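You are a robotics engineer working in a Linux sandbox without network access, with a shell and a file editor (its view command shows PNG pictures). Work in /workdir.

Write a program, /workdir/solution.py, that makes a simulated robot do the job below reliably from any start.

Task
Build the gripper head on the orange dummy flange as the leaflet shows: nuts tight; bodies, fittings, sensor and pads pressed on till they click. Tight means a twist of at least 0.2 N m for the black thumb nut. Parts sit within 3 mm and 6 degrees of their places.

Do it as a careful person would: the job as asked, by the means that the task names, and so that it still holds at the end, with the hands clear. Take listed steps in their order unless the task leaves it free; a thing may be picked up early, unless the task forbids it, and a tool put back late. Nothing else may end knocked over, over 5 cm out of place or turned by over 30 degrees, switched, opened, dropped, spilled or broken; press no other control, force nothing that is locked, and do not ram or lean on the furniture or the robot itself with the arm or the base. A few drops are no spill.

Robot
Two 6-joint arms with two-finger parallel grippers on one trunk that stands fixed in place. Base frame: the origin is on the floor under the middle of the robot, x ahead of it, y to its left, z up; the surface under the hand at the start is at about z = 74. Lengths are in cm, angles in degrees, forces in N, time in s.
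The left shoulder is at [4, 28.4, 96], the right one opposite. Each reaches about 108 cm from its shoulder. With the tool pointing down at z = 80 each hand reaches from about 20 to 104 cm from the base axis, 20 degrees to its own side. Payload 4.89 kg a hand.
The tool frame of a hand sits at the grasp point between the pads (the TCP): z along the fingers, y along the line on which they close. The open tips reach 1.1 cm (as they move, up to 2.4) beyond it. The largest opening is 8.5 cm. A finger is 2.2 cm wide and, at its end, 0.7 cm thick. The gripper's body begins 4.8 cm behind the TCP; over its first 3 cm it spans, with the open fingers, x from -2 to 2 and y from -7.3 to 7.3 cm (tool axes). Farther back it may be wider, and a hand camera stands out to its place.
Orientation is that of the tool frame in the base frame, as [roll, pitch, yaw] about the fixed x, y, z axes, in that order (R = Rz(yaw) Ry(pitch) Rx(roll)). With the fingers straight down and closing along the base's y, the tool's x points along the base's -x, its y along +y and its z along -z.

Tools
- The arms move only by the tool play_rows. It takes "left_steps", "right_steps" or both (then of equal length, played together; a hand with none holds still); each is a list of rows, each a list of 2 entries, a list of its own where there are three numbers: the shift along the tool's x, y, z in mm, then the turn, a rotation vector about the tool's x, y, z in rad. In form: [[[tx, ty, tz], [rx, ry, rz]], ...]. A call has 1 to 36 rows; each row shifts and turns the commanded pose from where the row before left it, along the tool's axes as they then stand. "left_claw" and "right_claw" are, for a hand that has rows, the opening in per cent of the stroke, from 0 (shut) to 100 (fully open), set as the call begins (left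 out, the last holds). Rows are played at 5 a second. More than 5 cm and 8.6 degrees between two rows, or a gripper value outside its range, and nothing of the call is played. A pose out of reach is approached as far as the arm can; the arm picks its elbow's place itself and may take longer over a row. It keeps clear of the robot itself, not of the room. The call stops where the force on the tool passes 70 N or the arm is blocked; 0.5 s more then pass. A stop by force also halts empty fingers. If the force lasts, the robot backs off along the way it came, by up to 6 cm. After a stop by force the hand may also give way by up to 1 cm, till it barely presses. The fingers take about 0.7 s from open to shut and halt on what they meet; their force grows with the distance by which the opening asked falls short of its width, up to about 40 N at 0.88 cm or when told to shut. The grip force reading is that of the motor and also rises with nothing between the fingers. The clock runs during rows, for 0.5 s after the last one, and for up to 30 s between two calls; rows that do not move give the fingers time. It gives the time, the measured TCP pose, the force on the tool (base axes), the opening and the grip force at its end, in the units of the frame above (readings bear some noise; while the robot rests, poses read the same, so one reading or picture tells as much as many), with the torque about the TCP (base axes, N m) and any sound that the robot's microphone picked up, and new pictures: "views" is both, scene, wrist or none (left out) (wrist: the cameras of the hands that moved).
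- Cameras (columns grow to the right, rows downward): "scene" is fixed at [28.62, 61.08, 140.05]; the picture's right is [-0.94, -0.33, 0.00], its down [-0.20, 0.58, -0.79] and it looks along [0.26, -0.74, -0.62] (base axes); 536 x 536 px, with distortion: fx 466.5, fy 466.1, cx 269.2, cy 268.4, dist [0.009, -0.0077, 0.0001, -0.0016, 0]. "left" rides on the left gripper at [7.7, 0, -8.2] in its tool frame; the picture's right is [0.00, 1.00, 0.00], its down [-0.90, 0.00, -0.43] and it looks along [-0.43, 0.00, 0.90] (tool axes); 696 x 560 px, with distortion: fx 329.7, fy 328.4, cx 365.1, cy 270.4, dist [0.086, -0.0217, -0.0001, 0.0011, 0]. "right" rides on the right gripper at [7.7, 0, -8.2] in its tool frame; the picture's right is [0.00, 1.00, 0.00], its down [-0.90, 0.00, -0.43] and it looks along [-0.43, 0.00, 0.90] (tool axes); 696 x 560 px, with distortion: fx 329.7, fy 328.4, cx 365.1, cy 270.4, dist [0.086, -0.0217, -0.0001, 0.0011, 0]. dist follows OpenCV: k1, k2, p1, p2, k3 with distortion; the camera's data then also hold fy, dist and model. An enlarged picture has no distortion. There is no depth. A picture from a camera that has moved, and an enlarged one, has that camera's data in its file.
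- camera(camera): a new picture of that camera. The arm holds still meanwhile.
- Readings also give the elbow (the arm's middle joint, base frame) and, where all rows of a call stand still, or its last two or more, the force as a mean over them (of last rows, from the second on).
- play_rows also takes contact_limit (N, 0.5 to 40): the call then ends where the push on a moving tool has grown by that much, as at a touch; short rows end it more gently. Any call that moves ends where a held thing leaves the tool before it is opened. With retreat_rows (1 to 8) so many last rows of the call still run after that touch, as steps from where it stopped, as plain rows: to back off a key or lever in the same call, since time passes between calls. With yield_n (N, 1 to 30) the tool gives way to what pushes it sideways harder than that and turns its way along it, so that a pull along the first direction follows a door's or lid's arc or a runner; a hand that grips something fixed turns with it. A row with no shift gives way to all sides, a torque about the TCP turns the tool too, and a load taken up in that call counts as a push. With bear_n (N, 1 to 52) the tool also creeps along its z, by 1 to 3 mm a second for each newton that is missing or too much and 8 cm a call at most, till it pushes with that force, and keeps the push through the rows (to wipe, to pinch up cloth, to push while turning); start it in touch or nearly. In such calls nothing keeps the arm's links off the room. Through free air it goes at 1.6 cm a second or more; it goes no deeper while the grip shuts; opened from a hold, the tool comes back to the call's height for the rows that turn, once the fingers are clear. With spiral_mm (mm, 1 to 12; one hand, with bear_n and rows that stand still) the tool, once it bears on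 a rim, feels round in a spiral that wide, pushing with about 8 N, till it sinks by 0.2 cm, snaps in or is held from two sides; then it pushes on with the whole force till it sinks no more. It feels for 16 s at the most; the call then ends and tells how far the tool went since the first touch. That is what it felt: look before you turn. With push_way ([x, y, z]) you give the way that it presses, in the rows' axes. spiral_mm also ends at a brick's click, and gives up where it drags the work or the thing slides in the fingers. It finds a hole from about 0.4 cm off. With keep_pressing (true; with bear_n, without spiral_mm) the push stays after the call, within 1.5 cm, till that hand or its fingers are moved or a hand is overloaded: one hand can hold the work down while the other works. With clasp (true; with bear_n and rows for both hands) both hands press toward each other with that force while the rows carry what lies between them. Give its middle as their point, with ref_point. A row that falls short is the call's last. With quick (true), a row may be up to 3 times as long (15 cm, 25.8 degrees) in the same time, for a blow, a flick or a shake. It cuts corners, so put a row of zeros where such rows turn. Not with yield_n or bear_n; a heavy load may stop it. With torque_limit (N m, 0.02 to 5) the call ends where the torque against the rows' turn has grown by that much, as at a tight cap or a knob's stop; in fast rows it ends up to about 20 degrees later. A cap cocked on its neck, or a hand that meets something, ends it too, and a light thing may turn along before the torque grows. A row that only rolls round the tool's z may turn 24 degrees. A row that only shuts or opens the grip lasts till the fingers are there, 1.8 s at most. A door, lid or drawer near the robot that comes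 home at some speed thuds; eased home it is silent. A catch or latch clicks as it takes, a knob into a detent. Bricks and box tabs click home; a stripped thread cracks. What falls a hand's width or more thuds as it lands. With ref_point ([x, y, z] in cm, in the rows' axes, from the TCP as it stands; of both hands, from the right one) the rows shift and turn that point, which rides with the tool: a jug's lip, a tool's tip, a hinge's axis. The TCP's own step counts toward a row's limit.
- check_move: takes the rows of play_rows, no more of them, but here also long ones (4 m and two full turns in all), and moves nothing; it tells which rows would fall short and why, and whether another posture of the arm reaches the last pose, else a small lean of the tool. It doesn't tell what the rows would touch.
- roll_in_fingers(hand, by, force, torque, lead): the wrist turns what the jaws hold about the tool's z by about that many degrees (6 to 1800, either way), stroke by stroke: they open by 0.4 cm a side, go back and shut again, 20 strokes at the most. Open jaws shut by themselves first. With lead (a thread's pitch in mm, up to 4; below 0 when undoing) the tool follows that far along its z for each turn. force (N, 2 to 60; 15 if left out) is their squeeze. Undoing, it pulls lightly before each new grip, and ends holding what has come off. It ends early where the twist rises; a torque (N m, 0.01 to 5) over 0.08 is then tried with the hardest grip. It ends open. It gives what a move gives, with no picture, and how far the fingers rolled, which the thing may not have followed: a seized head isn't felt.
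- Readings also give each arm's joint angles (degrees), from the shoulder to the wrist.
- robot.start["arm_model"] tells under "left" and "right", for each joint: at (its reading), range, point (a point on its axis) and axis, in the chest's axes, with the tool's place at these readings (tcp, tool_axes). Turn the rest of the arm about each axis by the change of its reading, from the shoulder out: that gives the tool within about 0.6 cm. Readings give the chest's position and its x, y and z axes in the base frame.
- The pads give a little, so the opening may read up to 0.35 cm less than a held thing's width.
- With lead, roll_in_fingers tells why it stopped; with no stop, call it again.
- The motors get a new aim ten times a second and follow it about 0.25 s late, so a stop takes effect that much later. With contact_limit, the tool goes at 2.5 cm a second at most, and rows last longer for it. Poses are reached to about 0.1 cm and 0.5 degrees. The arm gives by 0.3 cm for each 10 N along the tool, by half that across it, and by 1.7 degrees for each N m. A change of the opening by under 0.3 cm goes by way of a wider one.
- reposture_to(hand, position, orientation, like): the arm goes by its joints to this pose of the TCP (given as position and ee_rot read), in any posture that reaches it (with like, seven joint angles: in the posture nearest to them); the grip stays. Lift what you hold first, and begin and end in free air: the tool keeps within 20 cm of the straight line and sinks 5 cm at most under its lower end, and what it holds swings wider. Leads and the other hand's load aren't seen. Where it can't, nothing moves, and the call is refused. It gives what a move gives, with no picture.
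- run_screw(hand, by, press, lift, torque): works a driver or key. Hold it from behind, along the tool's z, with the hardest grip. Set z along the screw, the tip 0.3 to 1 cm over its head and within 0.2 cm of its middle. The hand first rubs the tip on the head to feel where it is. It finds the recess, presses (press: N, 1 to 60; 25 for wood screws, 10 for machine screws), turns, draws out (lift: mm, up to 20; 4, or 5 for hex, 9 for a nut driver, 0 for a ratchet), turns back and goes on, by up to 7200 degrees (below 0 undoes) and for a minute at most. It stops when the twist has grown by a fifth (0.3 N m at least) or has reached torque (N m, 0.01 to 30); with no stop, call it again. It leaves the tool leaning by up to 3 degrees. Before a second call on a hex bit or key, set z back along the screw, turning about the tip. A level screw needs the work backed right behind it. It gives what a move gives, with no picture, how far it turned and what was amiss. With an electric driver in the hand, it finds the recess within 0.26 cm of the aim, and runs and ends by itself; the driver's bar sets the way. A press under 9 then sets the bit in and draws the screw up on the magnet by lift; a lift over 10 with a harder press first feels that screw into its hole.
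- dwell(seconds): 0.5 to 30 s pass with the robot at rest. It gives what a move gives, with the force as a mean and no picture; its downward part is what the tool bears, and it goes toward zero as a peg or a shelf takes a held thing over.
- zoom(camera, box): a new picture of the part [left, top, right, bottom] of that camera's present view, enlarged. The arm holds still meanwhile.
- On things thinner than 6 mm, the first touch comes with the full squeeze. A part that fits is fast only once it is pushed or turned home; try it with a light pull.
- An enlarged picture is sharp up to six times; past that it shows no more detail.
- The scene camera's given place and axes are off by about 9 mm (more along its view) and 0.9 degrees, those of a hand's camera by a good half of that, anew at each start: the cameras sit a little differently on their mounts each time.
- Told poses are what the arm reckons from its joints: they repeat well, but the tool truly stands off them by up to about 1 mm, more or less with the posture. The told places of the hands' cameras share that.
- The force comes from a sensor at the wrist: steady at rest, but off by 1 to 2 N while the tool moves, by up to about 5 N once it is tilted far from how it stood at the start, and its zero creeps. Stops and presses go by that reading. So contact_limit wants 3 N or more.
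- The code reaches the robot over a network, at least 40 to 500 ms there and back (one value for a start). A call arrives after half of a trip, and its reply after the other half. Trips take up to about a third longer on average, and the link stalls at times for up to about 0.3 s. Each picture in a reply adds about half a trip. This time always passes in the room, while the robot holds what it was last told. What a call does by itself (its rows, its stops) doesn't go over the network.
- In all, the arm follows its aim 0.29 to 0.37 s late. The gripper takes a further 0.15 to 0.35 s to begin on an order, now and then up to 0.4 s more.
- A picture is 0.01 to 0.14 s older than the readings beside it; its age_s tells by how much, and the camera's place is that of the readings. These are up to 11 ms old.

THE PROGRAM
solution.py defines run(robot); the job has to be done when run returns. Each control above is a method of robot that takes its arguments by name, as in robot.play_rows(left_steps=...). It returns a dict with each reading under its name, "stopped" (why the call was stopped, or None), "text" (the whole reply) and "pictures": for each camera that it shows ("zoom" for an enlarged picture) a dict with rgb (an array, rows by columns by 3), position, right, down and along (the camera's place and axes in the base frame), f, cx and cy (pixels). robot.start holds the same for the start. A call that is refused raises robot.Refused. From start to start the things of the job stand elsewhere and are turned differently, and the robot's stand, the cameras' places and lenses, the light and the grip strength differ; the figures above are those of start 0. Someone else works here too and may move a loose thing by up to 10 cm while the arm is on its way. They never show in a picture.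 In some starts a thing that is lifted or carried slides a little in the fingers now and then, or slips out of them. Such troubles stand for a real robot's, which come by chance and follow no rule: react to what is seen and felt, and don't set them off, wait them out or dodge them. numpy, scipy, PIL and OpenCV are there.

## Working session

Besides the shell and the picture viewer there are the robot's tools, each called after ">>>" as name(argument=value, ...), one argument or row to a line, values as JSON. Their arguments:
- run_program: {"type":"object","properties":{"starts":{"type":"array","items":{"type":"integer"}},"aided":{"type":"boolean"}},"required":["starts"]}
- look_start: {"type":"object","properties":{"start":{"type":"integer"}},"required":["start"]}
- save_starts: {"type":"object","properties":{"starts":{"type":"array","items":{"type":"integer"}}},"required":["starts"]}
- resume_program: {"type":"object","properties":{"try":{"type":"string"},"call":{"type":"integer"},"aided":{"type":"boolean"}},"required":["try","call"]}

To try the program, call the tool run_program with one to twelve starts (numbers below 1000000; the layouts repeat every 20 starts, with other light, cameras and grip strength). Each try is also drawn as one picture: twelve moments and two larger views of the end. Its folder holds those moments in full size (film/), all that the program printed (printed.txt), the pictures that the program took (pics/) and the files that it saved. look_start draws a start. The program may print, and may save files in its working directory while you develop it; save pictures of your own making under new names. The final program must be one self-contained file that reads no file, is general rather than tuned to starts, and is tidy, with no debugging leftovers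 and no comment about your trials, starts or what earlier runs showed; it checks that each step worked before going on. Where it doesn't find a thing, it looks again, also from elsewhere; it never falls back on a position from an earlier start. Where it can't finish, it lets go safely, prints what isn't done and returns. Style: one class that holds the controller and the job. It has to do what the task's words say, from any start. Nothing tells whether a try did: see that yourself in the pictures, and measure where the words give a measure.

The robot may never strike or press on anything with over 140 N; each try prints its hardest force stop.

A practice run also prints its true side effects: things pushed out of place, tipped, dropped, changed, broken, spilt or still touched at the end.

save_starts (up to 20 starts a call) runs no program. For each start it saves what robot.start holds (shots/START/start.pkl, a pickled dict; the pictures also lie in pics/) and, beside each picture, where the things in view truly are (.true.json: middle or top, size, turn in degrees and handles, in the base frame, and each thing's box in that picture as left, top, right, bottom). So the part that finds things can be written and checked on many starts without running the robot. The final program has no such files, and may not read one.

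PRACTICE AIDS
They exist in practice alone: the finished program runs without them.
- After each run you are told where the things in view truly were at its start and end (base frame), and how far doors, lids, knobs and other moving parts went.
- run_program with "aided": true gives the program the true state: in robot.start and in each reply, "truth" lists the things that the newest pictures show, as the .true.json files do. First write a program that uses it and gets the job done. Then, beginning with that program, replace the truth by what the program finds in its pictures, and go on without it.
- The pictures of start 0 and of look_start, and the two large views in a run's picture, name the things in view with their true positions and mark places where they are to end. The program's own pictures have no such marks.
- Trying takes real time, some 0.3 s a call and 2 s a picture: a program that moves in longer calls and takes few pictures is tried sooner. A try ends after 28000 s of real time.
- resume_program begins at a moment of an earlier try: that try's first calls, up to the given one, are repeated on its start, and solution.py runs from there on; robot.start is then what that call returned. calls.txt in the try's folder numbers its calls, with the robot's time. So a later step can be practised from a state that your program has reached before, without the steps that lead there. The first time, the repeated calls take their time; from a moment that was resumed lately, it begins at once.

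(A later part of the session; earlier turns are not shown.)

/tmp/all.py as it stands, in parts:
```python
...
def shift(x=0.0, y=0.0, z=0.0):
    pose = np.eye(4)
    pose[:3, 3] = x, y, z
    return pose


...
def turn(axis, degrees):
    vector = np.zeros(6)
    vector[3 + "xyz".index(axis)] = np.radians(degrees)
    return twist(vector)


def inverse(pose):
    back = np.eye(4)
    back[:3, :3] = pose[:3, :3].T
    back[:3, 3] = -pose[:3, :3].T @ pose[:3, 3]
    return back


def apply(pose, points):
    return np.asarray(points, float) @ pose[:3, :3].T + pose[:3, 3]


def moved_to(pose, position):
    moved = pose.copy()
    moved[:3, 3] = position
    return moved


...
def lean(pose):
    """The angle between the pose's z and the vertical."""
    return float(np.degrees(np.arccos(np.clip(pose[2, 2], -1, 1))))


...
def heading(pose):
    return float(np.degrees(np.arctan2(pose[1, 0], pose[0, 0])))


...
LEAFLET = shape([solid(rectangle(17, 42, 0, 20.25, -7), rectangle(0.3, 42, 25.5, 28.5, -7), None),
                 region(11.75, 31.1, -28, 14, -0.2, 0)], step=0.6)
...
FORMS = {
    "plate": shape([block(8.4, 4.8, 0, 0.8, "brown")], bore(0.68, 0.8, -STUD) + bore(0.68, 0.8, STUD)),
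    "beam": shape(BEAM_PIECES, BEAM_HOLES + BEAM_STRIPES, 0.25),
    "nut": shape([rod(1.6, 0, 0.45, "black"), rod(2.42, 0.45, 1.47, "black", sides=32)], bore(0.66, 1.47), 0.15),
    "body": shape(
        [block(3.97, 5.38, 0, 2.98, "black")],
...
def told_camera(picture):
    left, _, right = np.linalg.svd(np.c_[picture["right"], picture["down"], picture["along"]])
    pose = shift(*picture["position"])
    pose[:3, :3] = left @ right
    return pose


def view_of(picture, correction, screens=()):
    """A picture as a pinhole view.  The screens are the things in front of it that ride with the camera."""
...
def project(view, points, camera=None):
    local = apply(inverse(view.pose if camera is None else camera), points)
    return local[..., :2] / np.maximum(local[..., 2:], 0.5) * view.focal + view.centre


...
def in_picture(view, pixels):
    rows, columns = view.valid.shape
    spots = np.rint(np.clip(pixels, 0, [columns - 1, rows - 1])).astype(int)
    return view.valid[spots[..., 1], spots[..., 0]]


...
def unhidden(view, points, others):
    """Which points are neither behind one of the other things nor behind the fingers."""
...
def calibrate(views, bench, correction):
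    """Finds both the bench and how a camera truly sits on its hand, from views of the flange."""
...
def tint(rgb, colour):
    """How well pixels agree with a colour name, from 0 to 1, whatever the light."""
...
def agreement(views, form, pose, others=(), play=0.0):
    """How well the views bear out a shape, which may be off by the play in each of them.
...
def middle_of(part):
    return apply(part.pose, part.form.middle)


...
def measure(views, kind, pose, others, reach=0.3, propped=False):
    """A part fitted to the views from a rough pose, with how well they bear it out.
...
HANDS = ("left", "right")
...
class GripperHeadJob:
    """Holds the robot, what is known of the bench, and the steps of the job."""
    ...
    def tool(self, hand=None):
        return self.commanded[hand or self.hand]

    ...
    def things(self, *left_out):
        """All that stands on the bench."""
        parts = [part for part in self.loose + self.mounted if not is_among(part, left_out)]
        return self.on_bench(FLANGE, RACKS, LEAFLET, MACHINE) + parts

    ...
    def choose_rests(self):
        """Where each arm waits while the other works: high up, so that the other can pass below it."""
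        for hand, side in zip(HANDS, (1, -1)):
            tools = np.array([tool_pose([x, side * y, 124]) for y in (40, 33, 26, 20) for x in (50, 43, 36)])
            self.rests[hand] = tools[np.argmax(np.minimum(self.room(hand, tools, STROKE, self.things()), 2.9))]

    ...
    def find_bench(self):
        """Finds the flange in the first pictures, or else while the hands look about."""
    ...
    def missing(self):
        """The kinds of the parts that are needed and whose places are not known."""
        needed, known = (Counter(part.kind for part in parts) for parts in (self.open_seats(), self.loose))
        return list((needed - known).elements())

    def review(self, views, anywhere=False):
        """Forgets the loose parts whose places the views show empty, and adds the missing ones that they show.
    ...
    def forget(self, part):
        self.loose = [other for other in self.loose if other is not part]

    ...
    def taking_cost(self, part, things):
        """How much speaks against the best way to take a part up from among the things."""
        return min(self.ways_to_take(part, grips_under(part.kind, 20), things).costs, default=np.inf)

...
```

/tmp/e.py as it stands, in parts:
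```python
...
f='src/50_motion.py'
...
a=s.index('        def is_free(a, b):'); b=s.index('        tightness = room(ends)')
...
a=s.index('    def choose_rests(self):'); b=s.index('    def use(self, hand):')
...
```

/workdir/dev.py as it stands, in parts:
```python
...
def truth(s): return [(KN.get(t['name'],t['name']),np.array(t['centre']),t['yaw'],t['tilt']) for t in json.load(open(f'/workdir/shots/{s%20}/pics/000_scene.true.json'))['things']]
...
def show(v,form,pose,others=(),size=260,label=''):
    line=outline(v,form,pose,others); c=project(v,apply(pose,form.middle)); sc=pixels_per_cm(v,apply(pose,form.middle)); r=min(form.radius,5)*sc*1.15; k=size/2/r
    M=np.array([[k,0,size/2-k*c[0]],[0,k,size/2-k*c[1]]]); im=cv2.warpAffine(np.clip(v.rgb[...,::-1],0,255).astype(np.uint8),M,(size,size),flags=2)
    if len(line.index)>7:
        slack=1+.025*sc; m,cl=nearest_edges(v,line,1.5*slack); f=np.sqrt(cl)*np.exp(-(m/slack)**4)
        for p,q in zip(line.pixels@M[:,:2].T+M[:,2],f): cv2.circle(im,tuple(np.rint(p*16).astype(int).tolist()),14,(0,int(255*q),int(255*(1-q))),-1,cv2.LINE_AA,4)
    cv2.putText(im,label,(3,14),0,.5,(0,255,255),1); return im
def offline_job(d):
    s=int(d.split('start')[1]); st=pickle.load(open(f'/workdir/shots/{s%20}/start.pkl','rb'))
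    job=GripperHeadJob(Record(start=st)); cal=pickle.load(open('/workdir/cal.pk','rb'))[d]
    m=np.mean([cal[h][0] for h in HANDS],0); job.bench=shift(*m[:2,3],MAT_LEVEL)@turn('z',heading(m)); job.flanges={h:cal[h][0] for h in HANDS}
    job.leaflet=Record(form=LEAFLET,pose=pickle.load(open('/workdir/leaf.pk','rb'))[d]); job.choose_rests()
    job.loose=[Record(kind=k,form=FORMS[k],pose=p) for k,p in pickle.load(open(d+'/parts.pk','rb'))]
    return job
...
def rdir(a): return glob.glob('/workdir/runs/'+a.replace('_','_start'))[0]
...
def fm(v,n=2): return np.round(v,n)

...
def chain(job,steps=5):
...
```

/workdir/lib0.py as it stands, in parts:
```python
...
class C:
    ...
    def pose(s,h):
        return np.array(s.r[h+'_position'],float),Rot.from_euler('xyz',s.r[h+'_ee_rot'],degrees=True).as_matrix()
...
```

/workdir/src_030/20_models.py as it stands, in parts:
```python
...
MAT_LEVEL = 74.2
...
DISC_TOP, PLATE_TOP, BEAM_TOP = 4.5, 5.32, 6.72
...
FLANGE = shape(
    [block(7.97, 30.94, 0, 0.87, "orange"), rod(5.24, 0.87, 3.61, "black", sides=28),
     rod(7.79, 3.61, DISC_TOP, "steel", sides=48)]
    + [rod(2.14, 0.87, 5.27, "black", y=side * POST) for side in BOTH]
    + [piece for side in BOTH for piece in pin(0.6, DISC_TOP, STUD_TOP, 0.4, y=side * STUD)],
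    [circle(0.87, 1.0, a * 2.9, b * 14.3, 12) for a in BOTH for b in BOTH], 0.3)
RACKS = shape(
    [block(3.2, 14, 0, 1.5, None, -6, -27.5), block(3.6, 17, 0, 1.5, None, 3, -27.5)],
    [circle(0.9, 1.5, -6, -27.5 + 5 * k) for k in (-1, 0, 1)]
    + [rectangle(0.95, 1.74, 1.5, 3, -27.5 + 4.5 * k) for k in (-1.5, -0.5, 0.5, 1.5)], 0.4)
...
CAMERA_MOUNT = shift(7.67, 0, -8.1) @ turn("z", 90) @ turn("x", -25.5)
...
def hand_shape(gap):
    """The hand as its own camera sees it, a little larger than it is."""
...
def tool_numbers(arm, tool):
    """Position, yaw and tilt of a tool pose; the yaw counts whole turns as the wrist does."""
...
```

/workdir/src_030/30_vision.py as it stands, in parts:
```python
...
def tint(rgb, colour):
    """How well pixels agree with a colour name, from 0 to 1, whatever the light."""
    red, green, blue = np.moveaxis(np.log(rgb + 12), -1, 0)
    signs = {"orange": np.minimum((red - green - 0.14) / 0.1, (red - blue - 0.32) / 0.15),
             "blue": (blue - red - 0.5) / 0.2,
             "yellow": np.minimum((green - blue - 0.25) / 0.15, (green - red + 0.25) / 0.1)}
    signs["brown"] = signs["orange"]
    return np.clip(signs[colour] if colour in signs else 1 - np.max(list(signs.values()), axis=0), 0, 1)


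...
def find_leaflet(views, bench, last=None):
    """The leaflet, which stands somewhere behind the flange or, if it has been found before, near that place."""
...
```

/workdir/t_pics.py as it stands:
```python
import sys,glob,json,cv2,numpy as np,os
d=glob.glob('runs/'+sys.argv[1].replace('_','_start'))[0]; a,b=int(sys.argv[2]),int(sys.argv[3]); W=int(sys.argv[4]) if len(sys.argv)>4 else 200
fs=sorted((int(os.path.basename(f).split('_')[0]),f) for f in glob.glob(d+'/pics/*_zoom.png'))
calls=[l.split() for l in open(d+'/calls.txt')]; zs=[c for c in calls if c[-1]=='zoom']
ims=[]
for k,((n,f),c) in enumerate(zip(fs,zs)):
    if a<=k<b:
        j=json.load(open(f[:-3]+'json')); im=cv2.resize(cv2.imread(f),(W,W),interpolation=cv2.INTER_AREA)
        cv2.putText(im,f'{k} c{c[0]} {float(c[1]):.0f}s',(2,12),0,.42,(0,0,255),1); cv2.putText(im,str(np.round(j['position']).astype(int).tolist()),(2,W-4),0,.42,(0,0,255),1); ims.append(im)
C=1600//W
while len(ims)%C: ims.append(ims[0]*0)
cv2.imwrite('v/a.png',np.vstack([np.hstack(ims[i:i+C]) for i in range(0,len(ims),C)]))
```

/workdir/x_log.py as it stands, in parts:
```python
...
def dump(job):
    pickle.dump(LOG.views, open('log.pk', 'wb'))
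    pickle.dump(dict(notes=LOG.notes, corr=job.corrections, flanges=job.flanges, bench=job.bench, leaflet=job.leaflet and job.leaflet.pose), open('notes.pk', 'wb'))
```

```bash
cd /workdir && cat > t_228.py <<'EOF'
exec(open('dev.py').read())
def zooms(a):
    d=rdir(a); fs=sorted((int(os.path.basename(f).split('_')[0]),f) for f in glob.glob(d+'/pics/*_zoom.png'))
    return [f for n,f in fs]
def pic(f):
    j=json.load(open(f[:-3]+'json')); j['rgb']=cv2.imread(f)[...,::-1].copy(); return j
def zv(f,corr=np.eye(4),gap=8.5):
    p=pic(f); tool=told_camera(p)@inverse(CAMERA_MOUNT); v=view_of(p,corr,[Record(form=hand_shape(gap),pose=tool)]); v.tool=tool; return v
if __name__=='__main__':
    Z=zooms('030_228')
    b=shift(62,-22,MAT_LEVEL)
    R=[zv(f) for f in Z[:4]]; br,cr=calibrate(R,b,np.eye(4)); print(fm(br[:3,3]),heading(br),agreement(R,FLANGE,br).edges)
    Lf=[zv(f) for f in Z[11:15]]; bl,cl=calibrate(Lf,br,np.eye(4)); print(fm(bl[:3,3]),heading(bl),agreement(Lf,FLANGE,bl).edges)
    bench=shift(*(br+bl)[:2,3]/2,MAT_LEVEL)@turn('z',heading(br))
    V=[zv(f,cr) for f in Z[4:11]]+[zv(f,cl) for f in Z[15:20]]
    pickle.dump((bench,cr,cl),open('/tmp/228.pk','wb'))
    v=V[10]; p=project(v,np.array([48.9,16.2,MAT_LEVEL+.8])); print(p)
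    x,y=np.rint(p).astype(int); c=v.rgb[y-5:y+5,x-5:x+5].reshape(-1,3).mean(0); print(c,np.log(c+12)[0]-np.log(c+12)[1:],tint(c,'brown'))
    v=Lf[2]; x,y=np.rint(project(v,apply(bench,[0,7,1]))).astype(int); c=v.rgb[y-5:y+5,x-5:x+5].reshape(-1,3).mean(0); print('flange',c,np.log(c+12)[0]-np.log(c+12)[1:])
    x,y=np.rint(project(v,apply(bench,[1.5,0,DISC_TOP]))).astype(int); c=v.rgb[y-5:y+5,x-5:x+5].reshape(-1,3).mean(0); print('disc',c,np.log(c+12)[0]-np.log(c+12)[1:])
EOF
OMP_NUM_THREADS=1 python t_228.py; sed -n 1,243p src/20_models.py | grep -n "brown\|hues\|colour" 
```

```text
[ 62.05 -21.97  74.22] -0.03300014406406254 0.927834965042142
[ 61.97 -21.9   74.27] -0.23935324421029547 0.9348575208994969
[414.504 287.958]
[185.111 138.705 127.626] [0.268 0.345] 0.16533971
flange [170.113  99.378  62.968] [0.492 0.888]
disc [181.768 186.588 189.933] [-0.025 -0.041]
56:    "plate": shape([block(8.4, 4.8, 0, 0.8, "brown")], bore(0.68, 0.8, -STUD) + bore(0.68, 0.8, STUD)),
```

```bash
cd /workdir && cat > t_col.py <<'EOF'
from t_228 import *
import t_228
runs=sorted(d.split('/')[-1] for r in ('020','028','030') for d in glob.glob(f'runs/{r}_start*'))[int(sys.argv[1])::2]
def lr(c): l=np.log(c+12); return l[...,0]-l[...,1], l[...,0]-l[...,2]
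for r in runs:
    s=int(r.split('start')[1]); Z=zooms(r.replace('_start','_')); T=truth(s)
    fl=[t for t in T if 'flange' in t[0]]
    st=pickle.load(open(f'shots/{s%20}/start.pkl','rb')); job=GripperHeadJob(Record(start=st))
    try: job.find_bench()
    except Exception as e: print(r,'skip'); continue
    b=job.bench
    R=[zv(f) for f in Z[:4]]; br,cr=calibrate(R,b,np.eye(4))
    Lf=[zv(f) for f in Z[11:15]]; bl,cl=calibrate(Lf,br,np.eye(4))
    if agreement(Lf,FLANGE,bl).edges<.7: cl=np.eye(4)
    V=[zv(f,cr) for f in Z[4:11]]+[zv(f,cl) for f in Z[15:20]]
    out=[]
    for k,c,yaw,tilt in T:
        if k!='plate': continue
        for v in V:
            p=project(v,c+[0,0,.4])
            if in_picture(v,p) and unhidden(v,c[None],[])[0]:
                x,y=np.rint(p).astype(int); out.append(np.round(lr(v.rgb[y-3:y+3,x-3:x+3].reshape(-1,3).mean(0)),2).tolist())
    casts=[]
    for v,bb in ((R[2],br),(Lf[2],bl)):
        x,y=np.rint(project(v,apply(bb,[1.5,0,DISC_TOP]))).astype(int); casts.append(np.round(lr(v.rgb[y-5:y+5,x-5:x+5].reshape(-1,3).mean(0)),2).tolist())
    print(r,'plate',[f'{a:.2f}/{b:.2f}' for a,b in out],'disc',[f'{a:.2f}/{b:.2f}' for a,b in casts],flush=True)
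EOF
(OMP_NUM_THREADS=1 python t_col.py 0 > o1.txt 2>&1 &) ; OMP_NUM_THREADS=1 python t_col.py 1 > o2.txt 2>&1; sleep 10; sort o1.txt o2.txt
```

```text
020_start200 plate ['0.25/0.32', '0.38/0.57', '0.46/0.71', '0.36/0.54'] disc ['-0.02/-0.01', '-0.02/-0.02']
020_start201 plate ['0.26/0.36', '0.40/0.60', '0.42/0.64', '0.34/0.49'] disc ['0.02/0.07', '-0.02/-0.02']
020_start202 plate ['0.42/0.67', '0.44/0.69', '0.50/0.83'] disc ['0.04/0.10', '0.02/0.08']
020_start203 plate ['0.33/0.48', '0.29/0.40', '0.40/0.62'] disc ['-0.02/0.00', '-0.07/-0.11']
020_start204 plate ['0.26/0.41', '0.41/0.66', '0.46/0.78', '0.36/0.58'] disc ['0.03/0.09', '-0.01/0.04']
020_start205 plate ['0.31/0.46', '0.51/0.87', '0.46/0.75', '0.29/0.45'] disc ['-0.01/0.02', '0.02/0.09']
020_start206 plate ['0.40/0.60', '0.36/0.52', '0.44/0.64', '0.46/0.70', '0.42/0.64'] disc ['0.01/0.05', '0.01/0.02']
020_start207 plate ['0.48/0.75', '0.41/0.61'] disc ['-0.04/-0.05', '0.03/0.05']
020_start208 plate ['0.28/0.38'] disc ['0.02/0.04', '0.01/0.03']
020_start209 plate ['0.29/0.42'] disc ['-0.03/0.00', '-0.04/-0.03']
020_start210 plate ['0.37/0.55', '0.41/0.61', '0.46/0.72', '0.46/0.71', '0.31/0.43'] disc ['-0.01/-0.01', '-0.01/-0.02']
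020_start211 plate ['0.49/0.84', '0.30/0.49', '0.32/0.52'] disc ['0.07/0.16', '0.01/0.07']
028_start212 plate ['0.31/0.44', '0.32/0.44', '0.43/0.64', '0.50/0.78', '0.49/0.76'] disc ['0.00/0.00', '0.01/0.03']
028_start213 plate ['0.32/0.50'] disc ['-0.00/0.06', '0.01/0.08']
028_start214 plate ['0.50/0.84', '0.41/0.65', '0.35/0.54'] disc ['-0.06/-0.04', '0.02/0.08']
028_start215 plate ['0.36/0.54', '0.41/0.61', '0.44/0.70', '0.38/0.55', '0.27/0.35'] disc ['0.01/0.04', '-0.03/-0.05']
028_start216 plate ['0.37/0.50', '0.44/0.64', '0.46/0.68', '0.48/0.75', '0.47/0.75', '0.41/0.59'] disc ['0.05/0.06', '0.01/0.00']
028_start217 plate ['0.43/0.64', '0.47/0.71', '0.50/0.79', '0.46/0.70', '0.33/0.45'] disc ['0.05/0.07', '0.02/0.03']
028_start218 plate ['0.29/0.37', '0.40/0.56', '0.46/0.69', '0.38/0.55'] disc ['-0.01/-0.02', '-0.00/-0.02']
028_start219 plate ['0.41/0.67', '0.29/0.43', '0.24/0.36'] disc ['0.02/0.07', '-0.04/-0.02']
028_start220 plate ['0.27/0.34', '0.40/0.60', '0.46/0.71', '0.34/0.49'] disc ['0.01/0.02', '-0.01/-0.00']
028_start221 plate ['0.48/0.78', '0.33/0.49', '0.47/0.72', '0.48/0.77', '0.40/0.63'] disc ['0.03/0.09', '0.06/0.12']
028_start222 plate ['0.42/0.70', '0.42/0.68', '0.50/0.87'] disc ['0.03/0.08', '0.02/0.09']
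028_start223 plate ['0.42/0.65', '0.40/0.59', '0.49/0.80'] disc ['-0.00/0.02', '0.01/0.04']
030_start213 plate ['0.32/0.51'] disc ['-0.00/0.06', '0.01/0.08']
030_start216 plate ['0.37/0.50', '0.44/0.64', '0.45/0.68', '0.48/0.75', '0.48/0.75', '0.41/0.59'] disc ['0.05/0.06', '0.01/0.00']
030_start224 plate ['0.26/0.38', '0.40/0.64', '0.47/0.76', '0.35/0.56'] disc ['-0.01/0.03', '-0.01/0.02']
030_start225 plate ['0.31/0.48', '0.48/0.80', '0.42/0.67', '0.26/0.37'] disc ['-0.00/0.04', '-0.02/-0.01']
030_start226 plate ['0.40/0.57', '0.33/0.43', '0.38/0.52', '0.42/0.62', '0.41/0.59'] disc ['0.01/-0.01', '-0.00/-0.02']
030_start227 plate ['0.47/0.73', '0.38/0.60'] disc ['0.03/0.04', '0.00/-0.00']
030_start228 plate ['0.27/0.34'] disc ['-0.02/-0.03', '-0.02/-0.04']
030_start229 plate ['0.28/0.40'] disc ['0.03/0.07', '-0.02/-0.01']
030_start230 plate ['0.36/0.53', '0.38/0.52', '0.44/0.65', '0.42/0.62', '0.29/0.38'] disc ['-0.02/-0.02', '-0.03/-0.08']
030_start231 plate ['0.51/0.82', '0.31/0.46', '0.33/0.49'] disc ['-0.00/0.01', '0.01/0.04']
030_start233 plate ['0.27/0.39'] disc ['-0.00/0.00', '0.00/0.03']
030_start236 plate ['0.32/0.45', '0.38/0.56', '0.46/0.72', '0.49/0.78', '0.48/0.77', '0.42/0.63'] disc ['-0.01/-0.01', '0.01/0.02']
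```

```bash
cd /workdir && cat ed.py && python - <<'EOF'
from ed import *
p='src/30_vision.py'; s=open(p).read()
old='''    signs["brown"] = signs["orange"]
    return np.clip(signs[colour] if colour in signs else 1 - np.max(list(signs.values()), axis=0), 0, 1)
'''
new='''    neutral = 1 - np.max(list(signs.values()), axis=0)
    signs["brown"] = np.minimum((red - green - 0.09) / 0.07, (red - blue - 0.12) / 0.08)
    return np.clip(signs.get(colour, neutral), 0, 1)
'''
assert old in s; open(p,'w').write(s.replace(old,new))
EOF
grep -n "tint(" src/*.py; cat src/42_held.py; cat > t_surv.py <<'EOF'
from t_228 import *
runs=sorted(d.split('/')[-1] for r in sys.argv[2:] for d in glob.glob(f'runs/{r}_start*'))[int(sys.argv[1])::2]
for r in runs:
    s=int(r.split('start')[1]); Z=zooms(r.replace('_start','_'))
    st=pickle.load(open(f'shots/{s%20}/start.pkl','rb')); job=GripperHeadJob(Record(start=st)); job.find_bench(); job.choose_rests()
    R=[zv(f) for f in Z[:4]]; br,cr=calibrate(R,job.bench,np.eye(4))
    Lf=[zv(f) for f in Z[11:15]]; bl,cl=calibrate(Lf,br,np.eye(4))
    if min(agreement(Lf,FLANGE,bl).edges,agreement(R,FLANGE,br).edges)<.7: print(r,'skip'); continue
    job.flanges={'right':br,'left':bl}; job.bench=shift(*(br+bl)[:2,3]/2,MAT_LEVEL)@turn('z',heading(br+bl))
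    for seat in job.seats: seat.pose,seat.seen_by=bl@seat.place,'left'
    V=[zv(f,cr) for f in Z[4:11]]+[zv(f,cl) for f in Z[15:20]]
    job.leaflet=find_leaflet(V,job.bench); job.find_socket=lambda p:None; job.review(V)
    pickle.dump((job.flanges,job.bench,job.leaflet.pose,[(p.kind,p.pose) for p in job.loose],cr,cl),open(f'runs/{r}/surv.pk','wb'))
    o={}
    for p in job.loose: o.setdefault(p.kind,[]).append((p.match.colours,p.match.edges,p.match.edges+p.match.explained-(1.12 if p.form.hues else 1.42)))
    print(r[:3],s,job.missing(),' '.join(f'{k[:3]} '+'/'.join(f'{100*x:.0f}' for x in np.min(o[k],0)) for k in sorted(o)),flush=True)
EOF
(OMP_NUM_THREADS=1 python t_surv.py 0 020 028 030 > o1.txt 2>&1 &) ; OMP_NUM_THREADS=1 timeout 570 python t_surv.py 1 020 028 030 > o2.txt 2>&1; sleep 5; sort o1.txt o2.txt
```

```text
def sub(f,a,b):
    s=open(f).read(); assert s.count(a)==1,(f,a,s.count(a)); open(f,'w').write(s.replace(a,b))
def between(f,a,b,new):
    """replace from a up to (not including) b"""
    s=open(f).read(); i=s.index(a); j=s.index(b,i+1) if b else len(s); open(f,'w').write(s[:i]+new+s[j:])
src/30_vision.py:204:def tint(rgb, colour):
src/30_vision.py:257:        yield colour, tint(sample(view.rgb, pixels[None, chosen])[0], colour)
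src/30_vision.py:315:        orange = tint(sample(view.rgb, pixels), "orange") * in_picture(view, pixels)
src/40_finder.py:98:    if np.linalg.norm(extent) < 0.6 * form.radius or any(tint(near, colour).sum() < 15 for colour in form.hues):


def snugness(view, form, pose):
    """The length of a shape's outline that lies right on edges, less a toll for all of it."""
    line = outline(view, form, pose)
    if len(line.index) < 8:
        return 0.0
    misses, clearness = nearest_edges(view, line, 4)
    return line.lengths @ (np.sqrt(clearness) * np.exp(-(misses / 2.5) ** 2) - 0.3)


def fit_held(view, kind, pose, spread, reach):
    """A part fitted between the finger pads, which leave it free to slide along them and to turn about y."""
    form = FORMS[kind]
    fitted = fit([view], form, pose, spread, (reach, reach / 2, 0.1, 0.06), frame=view.tool @ shift(z=1.5))
    if kind in HEXAGONAL:
        spins = [turn("z", yaw) for yaw in range(-30, 30, 5)]
        spin = max(spins, key=lambda tried: snugness(view, form, fitted @ tried))
        fitted = fit([view], form, pose @ spin, spread, (reach, reach / 2, 0.1, 0.06), frame=view.tool @ shift(z=1.5))
    match = agreement([view], form, fitted)
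    return Record(kind=kind, form=form, pose=fitted, match=match, score=match.edges + match.explained)


def find_held(view, kind, grip):
    """A part in the fingers: near to how it was gripped, unless the view shows clearly that it has slid."""
    expected, pivot = view.tool @ grip, view.tool @ shift(z=1.5)
    found = [fit_held(view, kind, expected, [0.12, 0.05, 0.06, 0.4, 0.4, 0.6], 0.3)]
    if found[0].score > 1.8:
        return found[0]
    for down, aside, tilt in itertools.product((0, -0.45, 0.45, 0.9, 1.35, 1.8), (0, -0.45, 0.45), (0, -10, 10)):
        start = shift(z=-down) @ pivot @ shift(aside) @ turn("y", tilt) @ inverse(pivot) @ expected
        part = fit_held(view, kind, start, [0.2, 0.05, 0.25, 0.4, 4, 0.6], 0.4)
        slide = middle_of(part) - apply(expected, part.form.middle)
        tilted = lean(inverse(expected) @ part.pose)
        part.score -= 0.15 + 0.3 * min(np.hypot(*slide[:2]), 0.6) + 0.08 * abs(slide[2]) + 0.01 * min(tilted, 10)
        part.slid = True  #dev
        found.append(part)
    return max(found, key=lambda part: part.score)
020 200 [] bea 100/96/53 bod 100/88/38 fit 88/78/66 jaw 100/79/32 nut 100/82/35 pad 96/87/63 pla 100/98/85 sen 100/87/72
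020 201 [] bea 100/92/49 bod 100/89/37 fit 90/81/68 jaw 100/75/28 nut 100/86/41 pad 100/88/73 pla 99/98/85 sen 100/82/65
020 202 [] bea 100/98/56 bod 100/92/45 fit 69/83/70 jaw 100/75/31 nut 100/83/40 pad 99/86/71 pla 100/94/80 sen 100/84/67
020 203 [] bea 100/92/50 bod 100/85/36 fit 86/83/71 jaw 100/68/21 nut 100/89/45 pad 100/87/72 pla 93/96/83 sen 100/88/76
020 204 [] bea 100/91/48 bod 100/89/41 fit 82/74/61 jaw 100/73/26 nut 100/85/42 pad 100/88/73 pla 100/97/85 sen 100/90/72
020 205 [] bea 100/86/41 bod 100/78/20 fit 83/76/63 jaw 100/69/24 nut 100/87/44 pad 100/85/70 pla 99/97/85 sen 100/88/70
020 206 [] bea 100/75/19 bod 100/71/13 fit 75/63/47 jaw 100/59/10 nut 100/57/6 pad 100/85/69 pla 98/89/72 sen 100/84/68
020 207 [] bea 100/85/39 bod 100/78/24 fit 90/77/65 jaw 100/59/9 nut 100/63/11 pad 95/75/55 pla 99/97/85 sen 100/83/67
020 208 [] bea 100/90/47 bod 100/89/41 fit 73/73/59 jaw 82/66/15 nut 100/87/43 pad 98/79/57 pla 99/98/84 sen 100/77/59
020 209 [] bea 100/92/48 bod 100/85/30 fit 87/79/66 jaw 100/61/12 nut 100/86/41 pad 100/87/73 pla 99/92/79 sen 99/65/40
020 210 [] bea 100/97/54 bod 100/83/31 fit 84/69/54 jaw 100/68/23 nut 100/82/37 pad 97/84/68 pla 98/97/84 sen 100/53/6
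020 211 [] bea 100/95/52 bod 100/91/41 fit 69/74/59 jaw 61/70/17 nut 100/84/41 pad 100/89/74 pla 99/97/85 sen 100/93/72
028 212 [] bea 100/97/54 bod 100/87/37 fit 88/74/62 jaw 100/76/31 nut 100/82/38 pad 100/86/73 pla 100/93/81 sen 100/84/65
028 213 [] bea 100/87/41 bod 100/86/39 fit 93/58/17 jaw 99/73/27 nut 99/80/28 pad 100/87/73 pla 99/96/84 sen 100/87/68
028 214 [] bea 100/94/51 bod 100/87/42 fit 94/83/71 jaw 100/71/26 nut 100/81/35 pad 98/82/62 pla 100/91/78 sen 100/91/75
028 215 [] bea 100/94/51 bod 100/89/39 fit 81/89/76 jaw 100/77/33 nut 100/86/39 pad 100/89/75 pla 99/92/80 sen 100/85/69
028 216 ['fitting'] bea 100/91/47 bod 100/89/42 fit 78/81/67 jaw 100/70/26 nut 100/86/42 pad 100/90/76 pla 99/95/82 sen 100/85/69
028 217 [] bea 100/92/50 bod 100/86/36 fit 93/78/65 jaw 100/63/15 nut 100/87/43 pad 100/78/61 pla 100/93/81 sen 100/65/49
028 218 [] bea 100/72/21 bod 99/72/19 fit 92/88/76 jaw 100/70/25 nut 100/81/38 pad 100/88/73 pla 100/96/83 sen 100/84/71
028 219 [] bea 100/94/52 bod 100/89/43 fit 73/84/71 jaw 94/71/24 nut 100/89/45 pad 100/91/76 pla 99/96/83 sen 100/85/67
028 220 [] bea 100/94/52 bod 100/84/34 fit 87/72/59 jaw 100/79/33 nut 100/82/36 pad 97/86/64 pla 100/96/83 sen 100/86/70
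028 221 [] bea 100/94/51 bod 100/84/29 fit 83/82/69 jaw 100/74/25 nut 100/82/39 pad 100/86/70 pla 100/98/85 sen 100/86/69
028 222 [] bea 100/98/55 bod 100/86/38 fit 68/79/67 jaw 100/67/20 nut 100/81/37 pad 100/89/72 pla 98/94/79 sen 100/79/62
028 223 [] bea 100/88/44 bod 100/82/27 fit 89/82/70 jaw 100/65/17 nut 100/82/39 pad 100/86/72 pla 98/95/82 sen 100/91/77
030 213 [] bea 100/88/43 bod 100/86/39 fit 95/59/21 jaw 99/74/27 nut 100/82/30 pad 100/88/72 pla 99/97/84 sen 100/83/65
030 216 [] bea 100/96/53 bod 100/91/43 fit 76/77/64 jaw 100/73/27 nut 100/87/44 pad 100/90/75 pla 100/95/82 sen 100/86/68
030 224 [] bea 100/84/39 bod 100/78/27 fit 83/73/60 jaw 100/68/18 nut 100/84/40 pad 100/87/72 pla 99/95/82 sen 100/86/68
030 225 [] bea 100/94/50 bod 100/86/33 fit 88/81/69 jaw 100/74/28 nut 100/88/45 pad 100/88/73 pla 99/98/85 sen 100/90/75
030 226 [] bea 100/79/29 bod 100/84/33 fit 86/74/61 jaw 100/70/23 nut 100/83/38 pad 100/85/71 pla 98/97/84 sen 100/82/67
030 227 [] bea 100/91/47 bod 100/82/33 fit 82/77/64 jaw 100/62/16 nut 100/83/39 pad 100/89/74 pla 99/97/84 sen 100/86/69
030 229 [] bea 100/94/52 bod 100/84/27 fit 78/77/65 jaw 100/64/12 nut 100/87/44 pad 100/88/72 pla 99/96/83 sen 97/78/61
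030 231 [] bea 100/91/48 bod 100/86/36 fit 93/77/64 jaw 81/67/17 nut 100/82/39 pad 100/88/73 pla 99/94/82 sen 100/92/71
030 236 [] bea 100/96/54 bod 100/90/42 fit 85/77/64 jaw 100/67/22 nut 100/87/42 pad 100/90/75 pla 99/95/83 sen 100/86/69
```

```bash
cd /workdir && cat o1.txt | tail -3; cat runs/030_start213/printed.txt; cat > t_213b.py <<'EOF'
from t_228 import *
def surv_job(r,n=0):
    s=int(r.split('_')[1]); st=pickle.load(open(f'shots/{s%20}/start.pkl','rb')); job=GripperHeadJob(Record(start=st))
    job.flanges,job.bench,lp,parts,cr,cl=pickle.load(open(rdir(r)+'/surv.pk','rb')); job.leaflet=Record(form=LEAFLET,pose=lp); job.choose_rests()
    job.corrections={'left':cl,'right':cr}
    for seat in job.seats: seat.pose,seat.seen_by=job.flanges['left']@seat.place,'left'
    job.loose=[Record(kind=k,form=FORMS[k],pose=p) for k,p in parts]
    for seat in job.seats[:n]:
        job.mounted.append(seat); job.forget(min((p for p in job.loose if p.kind==seat.kind),key=lambda p:lean(p.pose)))
    return job
if __name__=='__main__':
  for r in ('028_213','030_213','030_233'):
    job=surv_job(r,7); print(r)
    for p in job.loose:
        if p.kind in('fitting','sensor'): print('  ',p.kind,fm(middle_of(p)),fm(p.pose[:3,2]))
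    f=[p for p in job.loose if p.kind=='fitting'][0]; s=[p for p in job.loose if p.kind=='sensor'][0]
    print('  ',job.taking_cost(f,job.things(f)),job.taking_cost(f,job.things(f,s)),job.taking_cost(s,job.things(s)))
    chain(job)
EOF
OMP_NUM_THREADS=1 python t_213b.py; grep -c . runs/030_start213/calls.txt; ls runs/030_start213/pics/*zoom.png | wc -l; python t_pics.py 030_213 40 96
```

```text
030 224 [] bea 100/84/39 bod 100/78/27 fit 83/73/60 jaw 100/68/18 nut 100/84/40 pad 100/87/72 pla 99/95/82 sen 100/86/68
030 226 [] bea 100/79/29 bod 100/84/33 fit 86/74/61 jaw 100/70/23 nut 100/83/38 pad 100/85/71 pla 98/97/84 sen 100/82/67
030 228 [] bea 100/91/47 bod 100/83/33 fit 84/77/65 jaw 87/71/23 nut 100/79/36 pad 98/86/64 pla 99/97/84 sen 100/79/60
Stopped because the fitting could not be put on: the part cannot be reached.  Not mounted: fitting, sensor, jaw, jaw, jaw, jaw, pad, pad, pad, pad.
028_213
   fitting [ 56.64 -43.43  75.  ] [-1.    0.02 -0.01]
   sensor [ 54.7  -46.45  77.26] [-0.  0.  1.]
   inf 12.790290611196518 13.639195888644782
     sensor right cost 33 w 1.3/1.3 slopes 15,15 grip [-0.3  0.   5.3] DETOUR [50. -6. 77.] lean 0 15s
     fitting left cost 78 w 1.58/1.58 slopes 45,45 grip [1.9 0.  4.1] 2s
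030_213
   fitting [ 56.64 -43.46  75.03] [-1.    0.04 -0.03]
   sensor [ 54.7  -46.45  77.26] [0. 0. 1.]
   inf 11.894593661072573 13.633787095063504
     sensor right cost 33 w 1.3/1.3 slopes 15,15 grip [-0.3  0.   5.3] DETOUR [50. -6. 77.] lean 0 16s
     fitting left cost 77 w 1.58/1.58 slopes 47,45 grip [1.9 0.  4.1] 3s
289
66Traceback (most recent call last):
  File "/workdir/t_213b.py", line 13, in <module>
    job=surv_job(r,7); print(r)
  File "/workdir/t_213b.py", line 4, in surv_job
    job.flanges,job.bench,lp,parts,cr,cl=pickle.load(open(rdir(r)+'/surv.pk','rb')); job.leaflet=Record(form=LEAFLET,pose=lp); job.choose_rests()
                                                     ~~~~^^^^^^^^^^^^^^^^^^^^^^^^^
FileNotFoundError: [Errno 2] No such file or directory: '/workdir/runs/030_start233/surv.pk'
```

View /workdir/v/a.png

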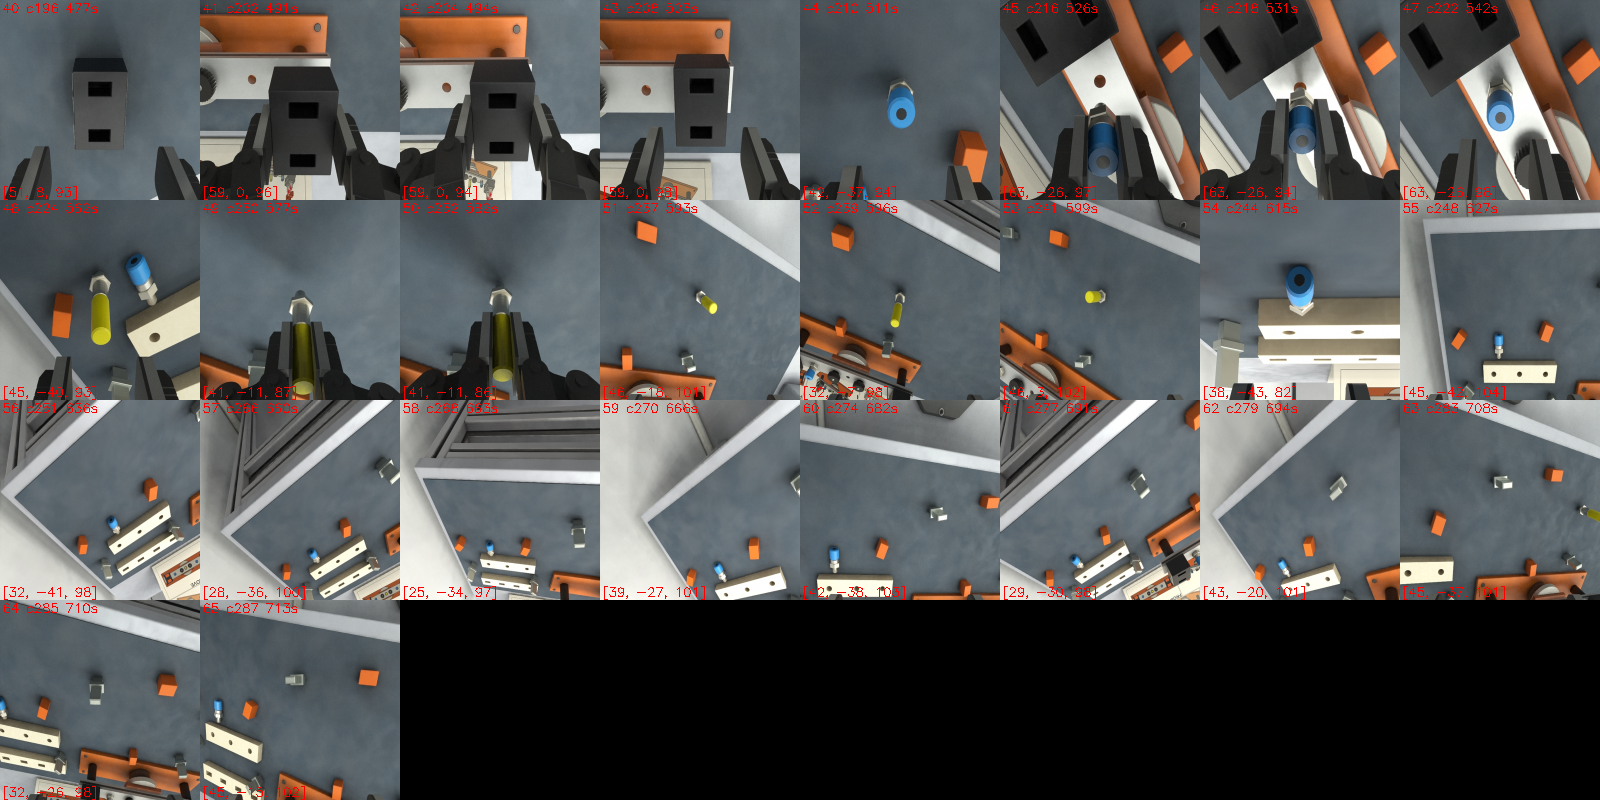

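```bash
cd /workdir && sed -n 240,289p runs/030_start213/calls.txt | tr '\n' ';'; cat > t_213c.py <<'EOF'
from t_213b import *
job=surv_job('030_213',7); Z=zooms('030_213')
f=[p for p in job.loose if p.kind=='fitting'][0]; s=[p for p in job.loose if p.kind=='sensor'][0]
s.pose=moved_to(s.pose,[50,-6,s.pose[2,3]])
job.forget(f)
def m(p): return fm(middle_of(p)),fm(p.pose[:3,2]),{k:round(float(v),2) for k,v in vars(p.match).items()},p.sure
ims=[]
for h in HANDS:
    v=zv(Z[54],job.corrections[h],3.4); seen=measure([v],'fitting',f.pose,job.things(),.6); print(h,m(seen)); ims.append(show(v,seen.form,seen.pose,job.things(),380,h))
for h in HANDS:
    V=[zv(Z[k],job.corrections[h]) for k in (55,56)]
    seen=measure(V,'fitting',f.pose,job.things(),.6); print(h,m(seen))
    for v in V: ims.append(show(v,seen.form,seen.pose,job.things(),380,h))
    old=list(job.loose); job.find_socket=lambda p:None; job.review(V,True)
    for p in job.loose:
        if p.kind=='fitting': print('  found',m(p),job.taking_cost(p,job.things(p))); ims.append(show(V[0],p.form,p.pose,job.things(p),380,'found'))
    job.loose=old
while len(ims)%4: ims.append(ims[0]*0)
cv2.imwrite('v/a.png',np.vstack([np.hstack(ims[i:i+4]) for i in range(0,len(ims),4)]))
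EOF
OMP_NUM_THREADS=1 python t_213c.py
```

```text
240 598.7 s play_rows;241 598.8 s zoom;242 607.8 s play_rows;243 614.5 s play_rows;244 614.6 s zoom;245 617.4 s play_rows;246 623.7 s play_rows;247 626.8 s play_rows;248 626.9 s zoom;249 629.7 s play_rows;250 636.4 s play_rows;251 636.5 s zoom;252 638.2 s play_rows;253 639.2 s play_rows;254 640.8 s play_rows;255 642.2 s play_rows;256 643.5 s play_rows;257 644.5 s play_rows;258 645.6 s play_rows;259 646.6 s play_rows;260 647.7 s play_rows;261 655.2 s play_rows;262 656.5 s play_rows;263 657.5 s play_rows;264 658.6 s play_rows;265 660.4 s play_rows;266 660.5 s zoom;267 663.0 s play_rows;268 663.1 s zoom;269 666.0 s play_rows;270 666.1 s zoom;271 673.7 s play_rows;272 679.0 s play_rows;273 682.1 s play_rows;274 682.2 s zoom;275 685.0 s play_rows;276 691.1 s play_rows;277 691.2 s zoom;278 693.9 s play_rows;279 694.0 s zoom;280 699.5 s play_rows;281 704.4 s play_rows;282 707.6 s play_rows;283 707.8 s zoom;284 710.4 s play_rows;285 710.5 s zoom;286 713.0 s play_rows;287 713.1 s zoom;288 719.1 s play_rows;289 720.4 s play_rows;left (array([ 55.62, -43.41,  75.17]), array([-1.  ,  0.03,  0.08]), {'edges': 0.41, 'explained': 0.54, 'length': 18.03, 'colours': 0.78, 'merit': -3.89}, np.False_)
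right (array([ 56.71, -43.67,  75.02]), array([-0.98,  0.22,  0.03]), {'edges': 0.13, 'explained': 0.25, 'length': 18.58, 'colours': 0.31, 'merit': -12.57}, np.False_)
left (array([ 56.59, -43.47,  74.88]), array([-1.  , -0.02, -0.09]), {'edges': 0.36, 'explained': 0.7, 'length': 36.78, 'colours': 0.66, 'merit': -3.68}, np.False_)
right (array([ 56.65, -43.45,  75.02]), array([-1.  ,  0.02, -0.02]), {'edges': 0.38, 'explained': 0.59, 'length': 35.46, 'colours': 0.62, 'merit': -7.64}, np.False_)
   forgot jaw [ 66.43 -32.18  76.47] 0.23
   forgot jaw [ 64.19 -49.64  76.47] 0.35
```

```bash
cd /workdir && cat > t_213c.py <<'EOF'
from t_213b import *
job=surv_job('030_213',7); Z=zooms('030_213')
f=[p for p in job.loose if p.kind=='fitting'][0]; s=[p for p in job.loose if p.kind=='sensor'][0]
s.pose=moved_to(s.pose,[50,-6,s.pose[2,3]])
job.forget(f)
def m(p): return fm(middle_of(p)),fm(p.pose[:3,2]),{k:round(float(v),2) for k,v in vars(p.match).items()},p.sure
def hv(k,gap=8.5):
    o=[(agreement([v],RACKS,job.bench).edges,h,v) for h in HANDS for v in [zv(Z[k],job.corrections[h],gap)]]
    e,h,v=max(o,key=lambda e:e[0]); print(k,h,[round(x[0],2) for x in o],fm(v.tool[:3,3],1),fm(tool_numbers(job.arms[h],v.tool)[3:],0)); return v
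ims=[]
v=hv(54,3.4); seen=measure([v],'fitting',f.pose,job.things(),.6); print(m(seen)); ims.append(show(v,seen.form,seen.pose,job.things(),380,'seen')); ims.append(show(v,seen.form,f.pose,job.things(),380,'old'))
V=[hv(k) for k in (55,56,57)]
seen=measure(V,'fitting',f.pose,job.things(),.6); print(m(seen))
for v in V: ims.append(show(v,seen.form,seen.pose,job.things(),380,'m'))
job.find_socket=lambda p:None; job.review(V,True)
for p in job.loose:
    if p.kind=='fitting':
        print('  found',m(p),job.taking_cost(p,job.things(p))); ims+=[show(v,p.form,p.pose,job.things(p),380,'found') for v in V]
while len(ims)%4: ims.append(ims[0]*0)
cv2.imwrite('v/a.png',np.vstack([np.hstack(ims[i:i+4]) for i in range(0,len(ims),4)]))
chain(job)
EOF
OMP_NUM_THREADS=1 python t_213c.py; grep -n -A6 '"fitting"' src/20_models.py; grep -n -B1 -A14 "^RESTS" src/*.py
```

```text
54 left [np.float64(0.15), np.float64(0.15)] [ 49.2 -43.2  82. ] [ -2.  -2. -46.]
(array([ 55.62, -43.41,  75.17]), array([-1.  ,  0.03,  0.08]), {'edges': 0.41, 'explained': 0.54, 'length': 18.03, 'colours': 0.78, 'merit': -3.89}, np.False_)
55 right [np.float64(0.1), np.float64(0.37)] [ 52.4 -42.4  95.7] [-1. -2. -0.]
56 left [np.float64(0.11), np.float64(0.07)] [ 41.2 -44.8  94.2] [-32.   0. -30.]
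57 left [np.float64(0.32), np.float64(0.15)] [ 37.3 -40.6  95. ] [-33.  -2. -24.]
(array([ 56.71, -43.51,  74.85]), array([-0.99, -0.  , -0.13]), {'edges': 0.59, 'explained': 0.82, 'length': 52.61, 'colours': 0.96, 'merit': 11.24}, np.True_)
  found (array([ 56.83, -43.52,  74.57]), array([-1.  , -0.01, -0.06]), {'edges': 0.72, 'explained': 0.88, 'length': 51.17, 'colours': 0.94, 'merit': 17.37}, np.True_) inf
     push None 3s
64:    "fitting": shape(
65-        [rod(0.8, 0, 1, "steel", sides=16), rod(1.73, 1, 1.58, "steel", sides=6), rod(1.39, 1.58, 2.36, "steel"),
66-         rod(1.58, 2.36, 3.63, "blue"), rod(1.58, 3.63, 3.76, "blue", tip=1.35)], [circle(0.62, 3.76, sides=12)], 0.15),
67-    "sensor": shape(
68-        [rod(0.8, 0, 1, "steel", sides=16), rod(1.84, 1, 1.27, "steel", sides=6), rod(1.19, 1.27, 3.01, "steel"),
69-         rod(1.32, 3.01, 6.02, "yellow"), rod(1.32, 6.02, 6.12, "yellow", tip=1.12)], step=0.15),
70-    "jaw": shape(
--
81:HEXAGONAL = ("fitting", "sensor")
82-BROAD = [FLANGE, RACKS, FORMS["plate"], FORMS["beam"], PLAIN_BEAM, FORMS["body"]]
83-
84-# How each kind can rest or lean, upright first, and after how many degrees round the vertical it then looks the same.
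85-RESTS = {kind: [(turn(axis, degrees), period) for axis, degrees, period in rests] for kind, rests in {
86-    "plate": [("x", 0, 180), ("x", 25, 360), ("x", 55, 360), ("y", 25, 360)],
87-    "beam": [("x", 0, 180), ("x", 45, 360), ("x", 90, 360), ("x", 151, 360)],
--
90:    "fitting": [("x", 0, 60), ("x", 180, 60), ("x", 89, 360)],
91-    "sensor": [("x", 0, 60), ("x", 91.5, 360)],
92-    "jaw": [("x", 0, 180), ("x", 95.7, 360), ("y", 96.8, 360)],
93-    "pad": [("x", 0, 180), ("x", 180, 180), ("x", 90, 360), ("y", 90, 360)],
94-}.items()}
95-LEANS = [(turn("x", degrees), 360) for degrees in (25, 55, 125)]
96-
src/20_models.py-84-# How each kind can rest or lean, upright first, and after how many degrees round the vertical it then looks the same.
src/20_models.py:85:RESTS = {kind: [(turn(axis, degrees), period) for axis, degrees, period in rests] for kind, rests in {
src/20_models.py-86-    "plate": [("x", 0, 180), ("x", 25, 360), ("x", 55, 360), ("y", 25, 360)],
src/20_models.py-87-    "beam": [("x", 0, 180), ("x", 45, 360), ("x", 90, 360), ("x", 151, 360)],
src/20_models.py-88-    "nut": [("x", 0, 1), ("x", 180, 1), ("x", 90, 360), ("x", 48, 360)],
src/20_models.py-89-    "body": [("x", 0, 180), ("x", 180, 180), ("x", 90, 360), ("y", 90, 360)],
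src/20_models.py-90-    "fitting": [("x", 0, 60), ("x", 180, 60), ("x", 89, 360)],
src/20_models.py-91-    "sensor": [("x", 0, 60), ("x", 91.5, 360)],
src/20_models.py-92-    "jaw": [("x", 0, 180), ("x", 95.7, 360), ("y", 96.8, 360)],
src/20_models.py-93-    "pad": [("x", 0, 180), ("x", 180, 180), ("x", 90, 360), ("y", 90, 360)],
src/20_models.py-94-}.items()}
src/20_models.py-95-LEANS = [(turn("x", degrees), 360) for degrees in (25, 55, 125)]
src/20_models.py-96-
src/20_models.py-97-
src/20_models.py-98-# ------------------------------------------------------------------------------------ the hand and arm
src/20_models.py-99-
```

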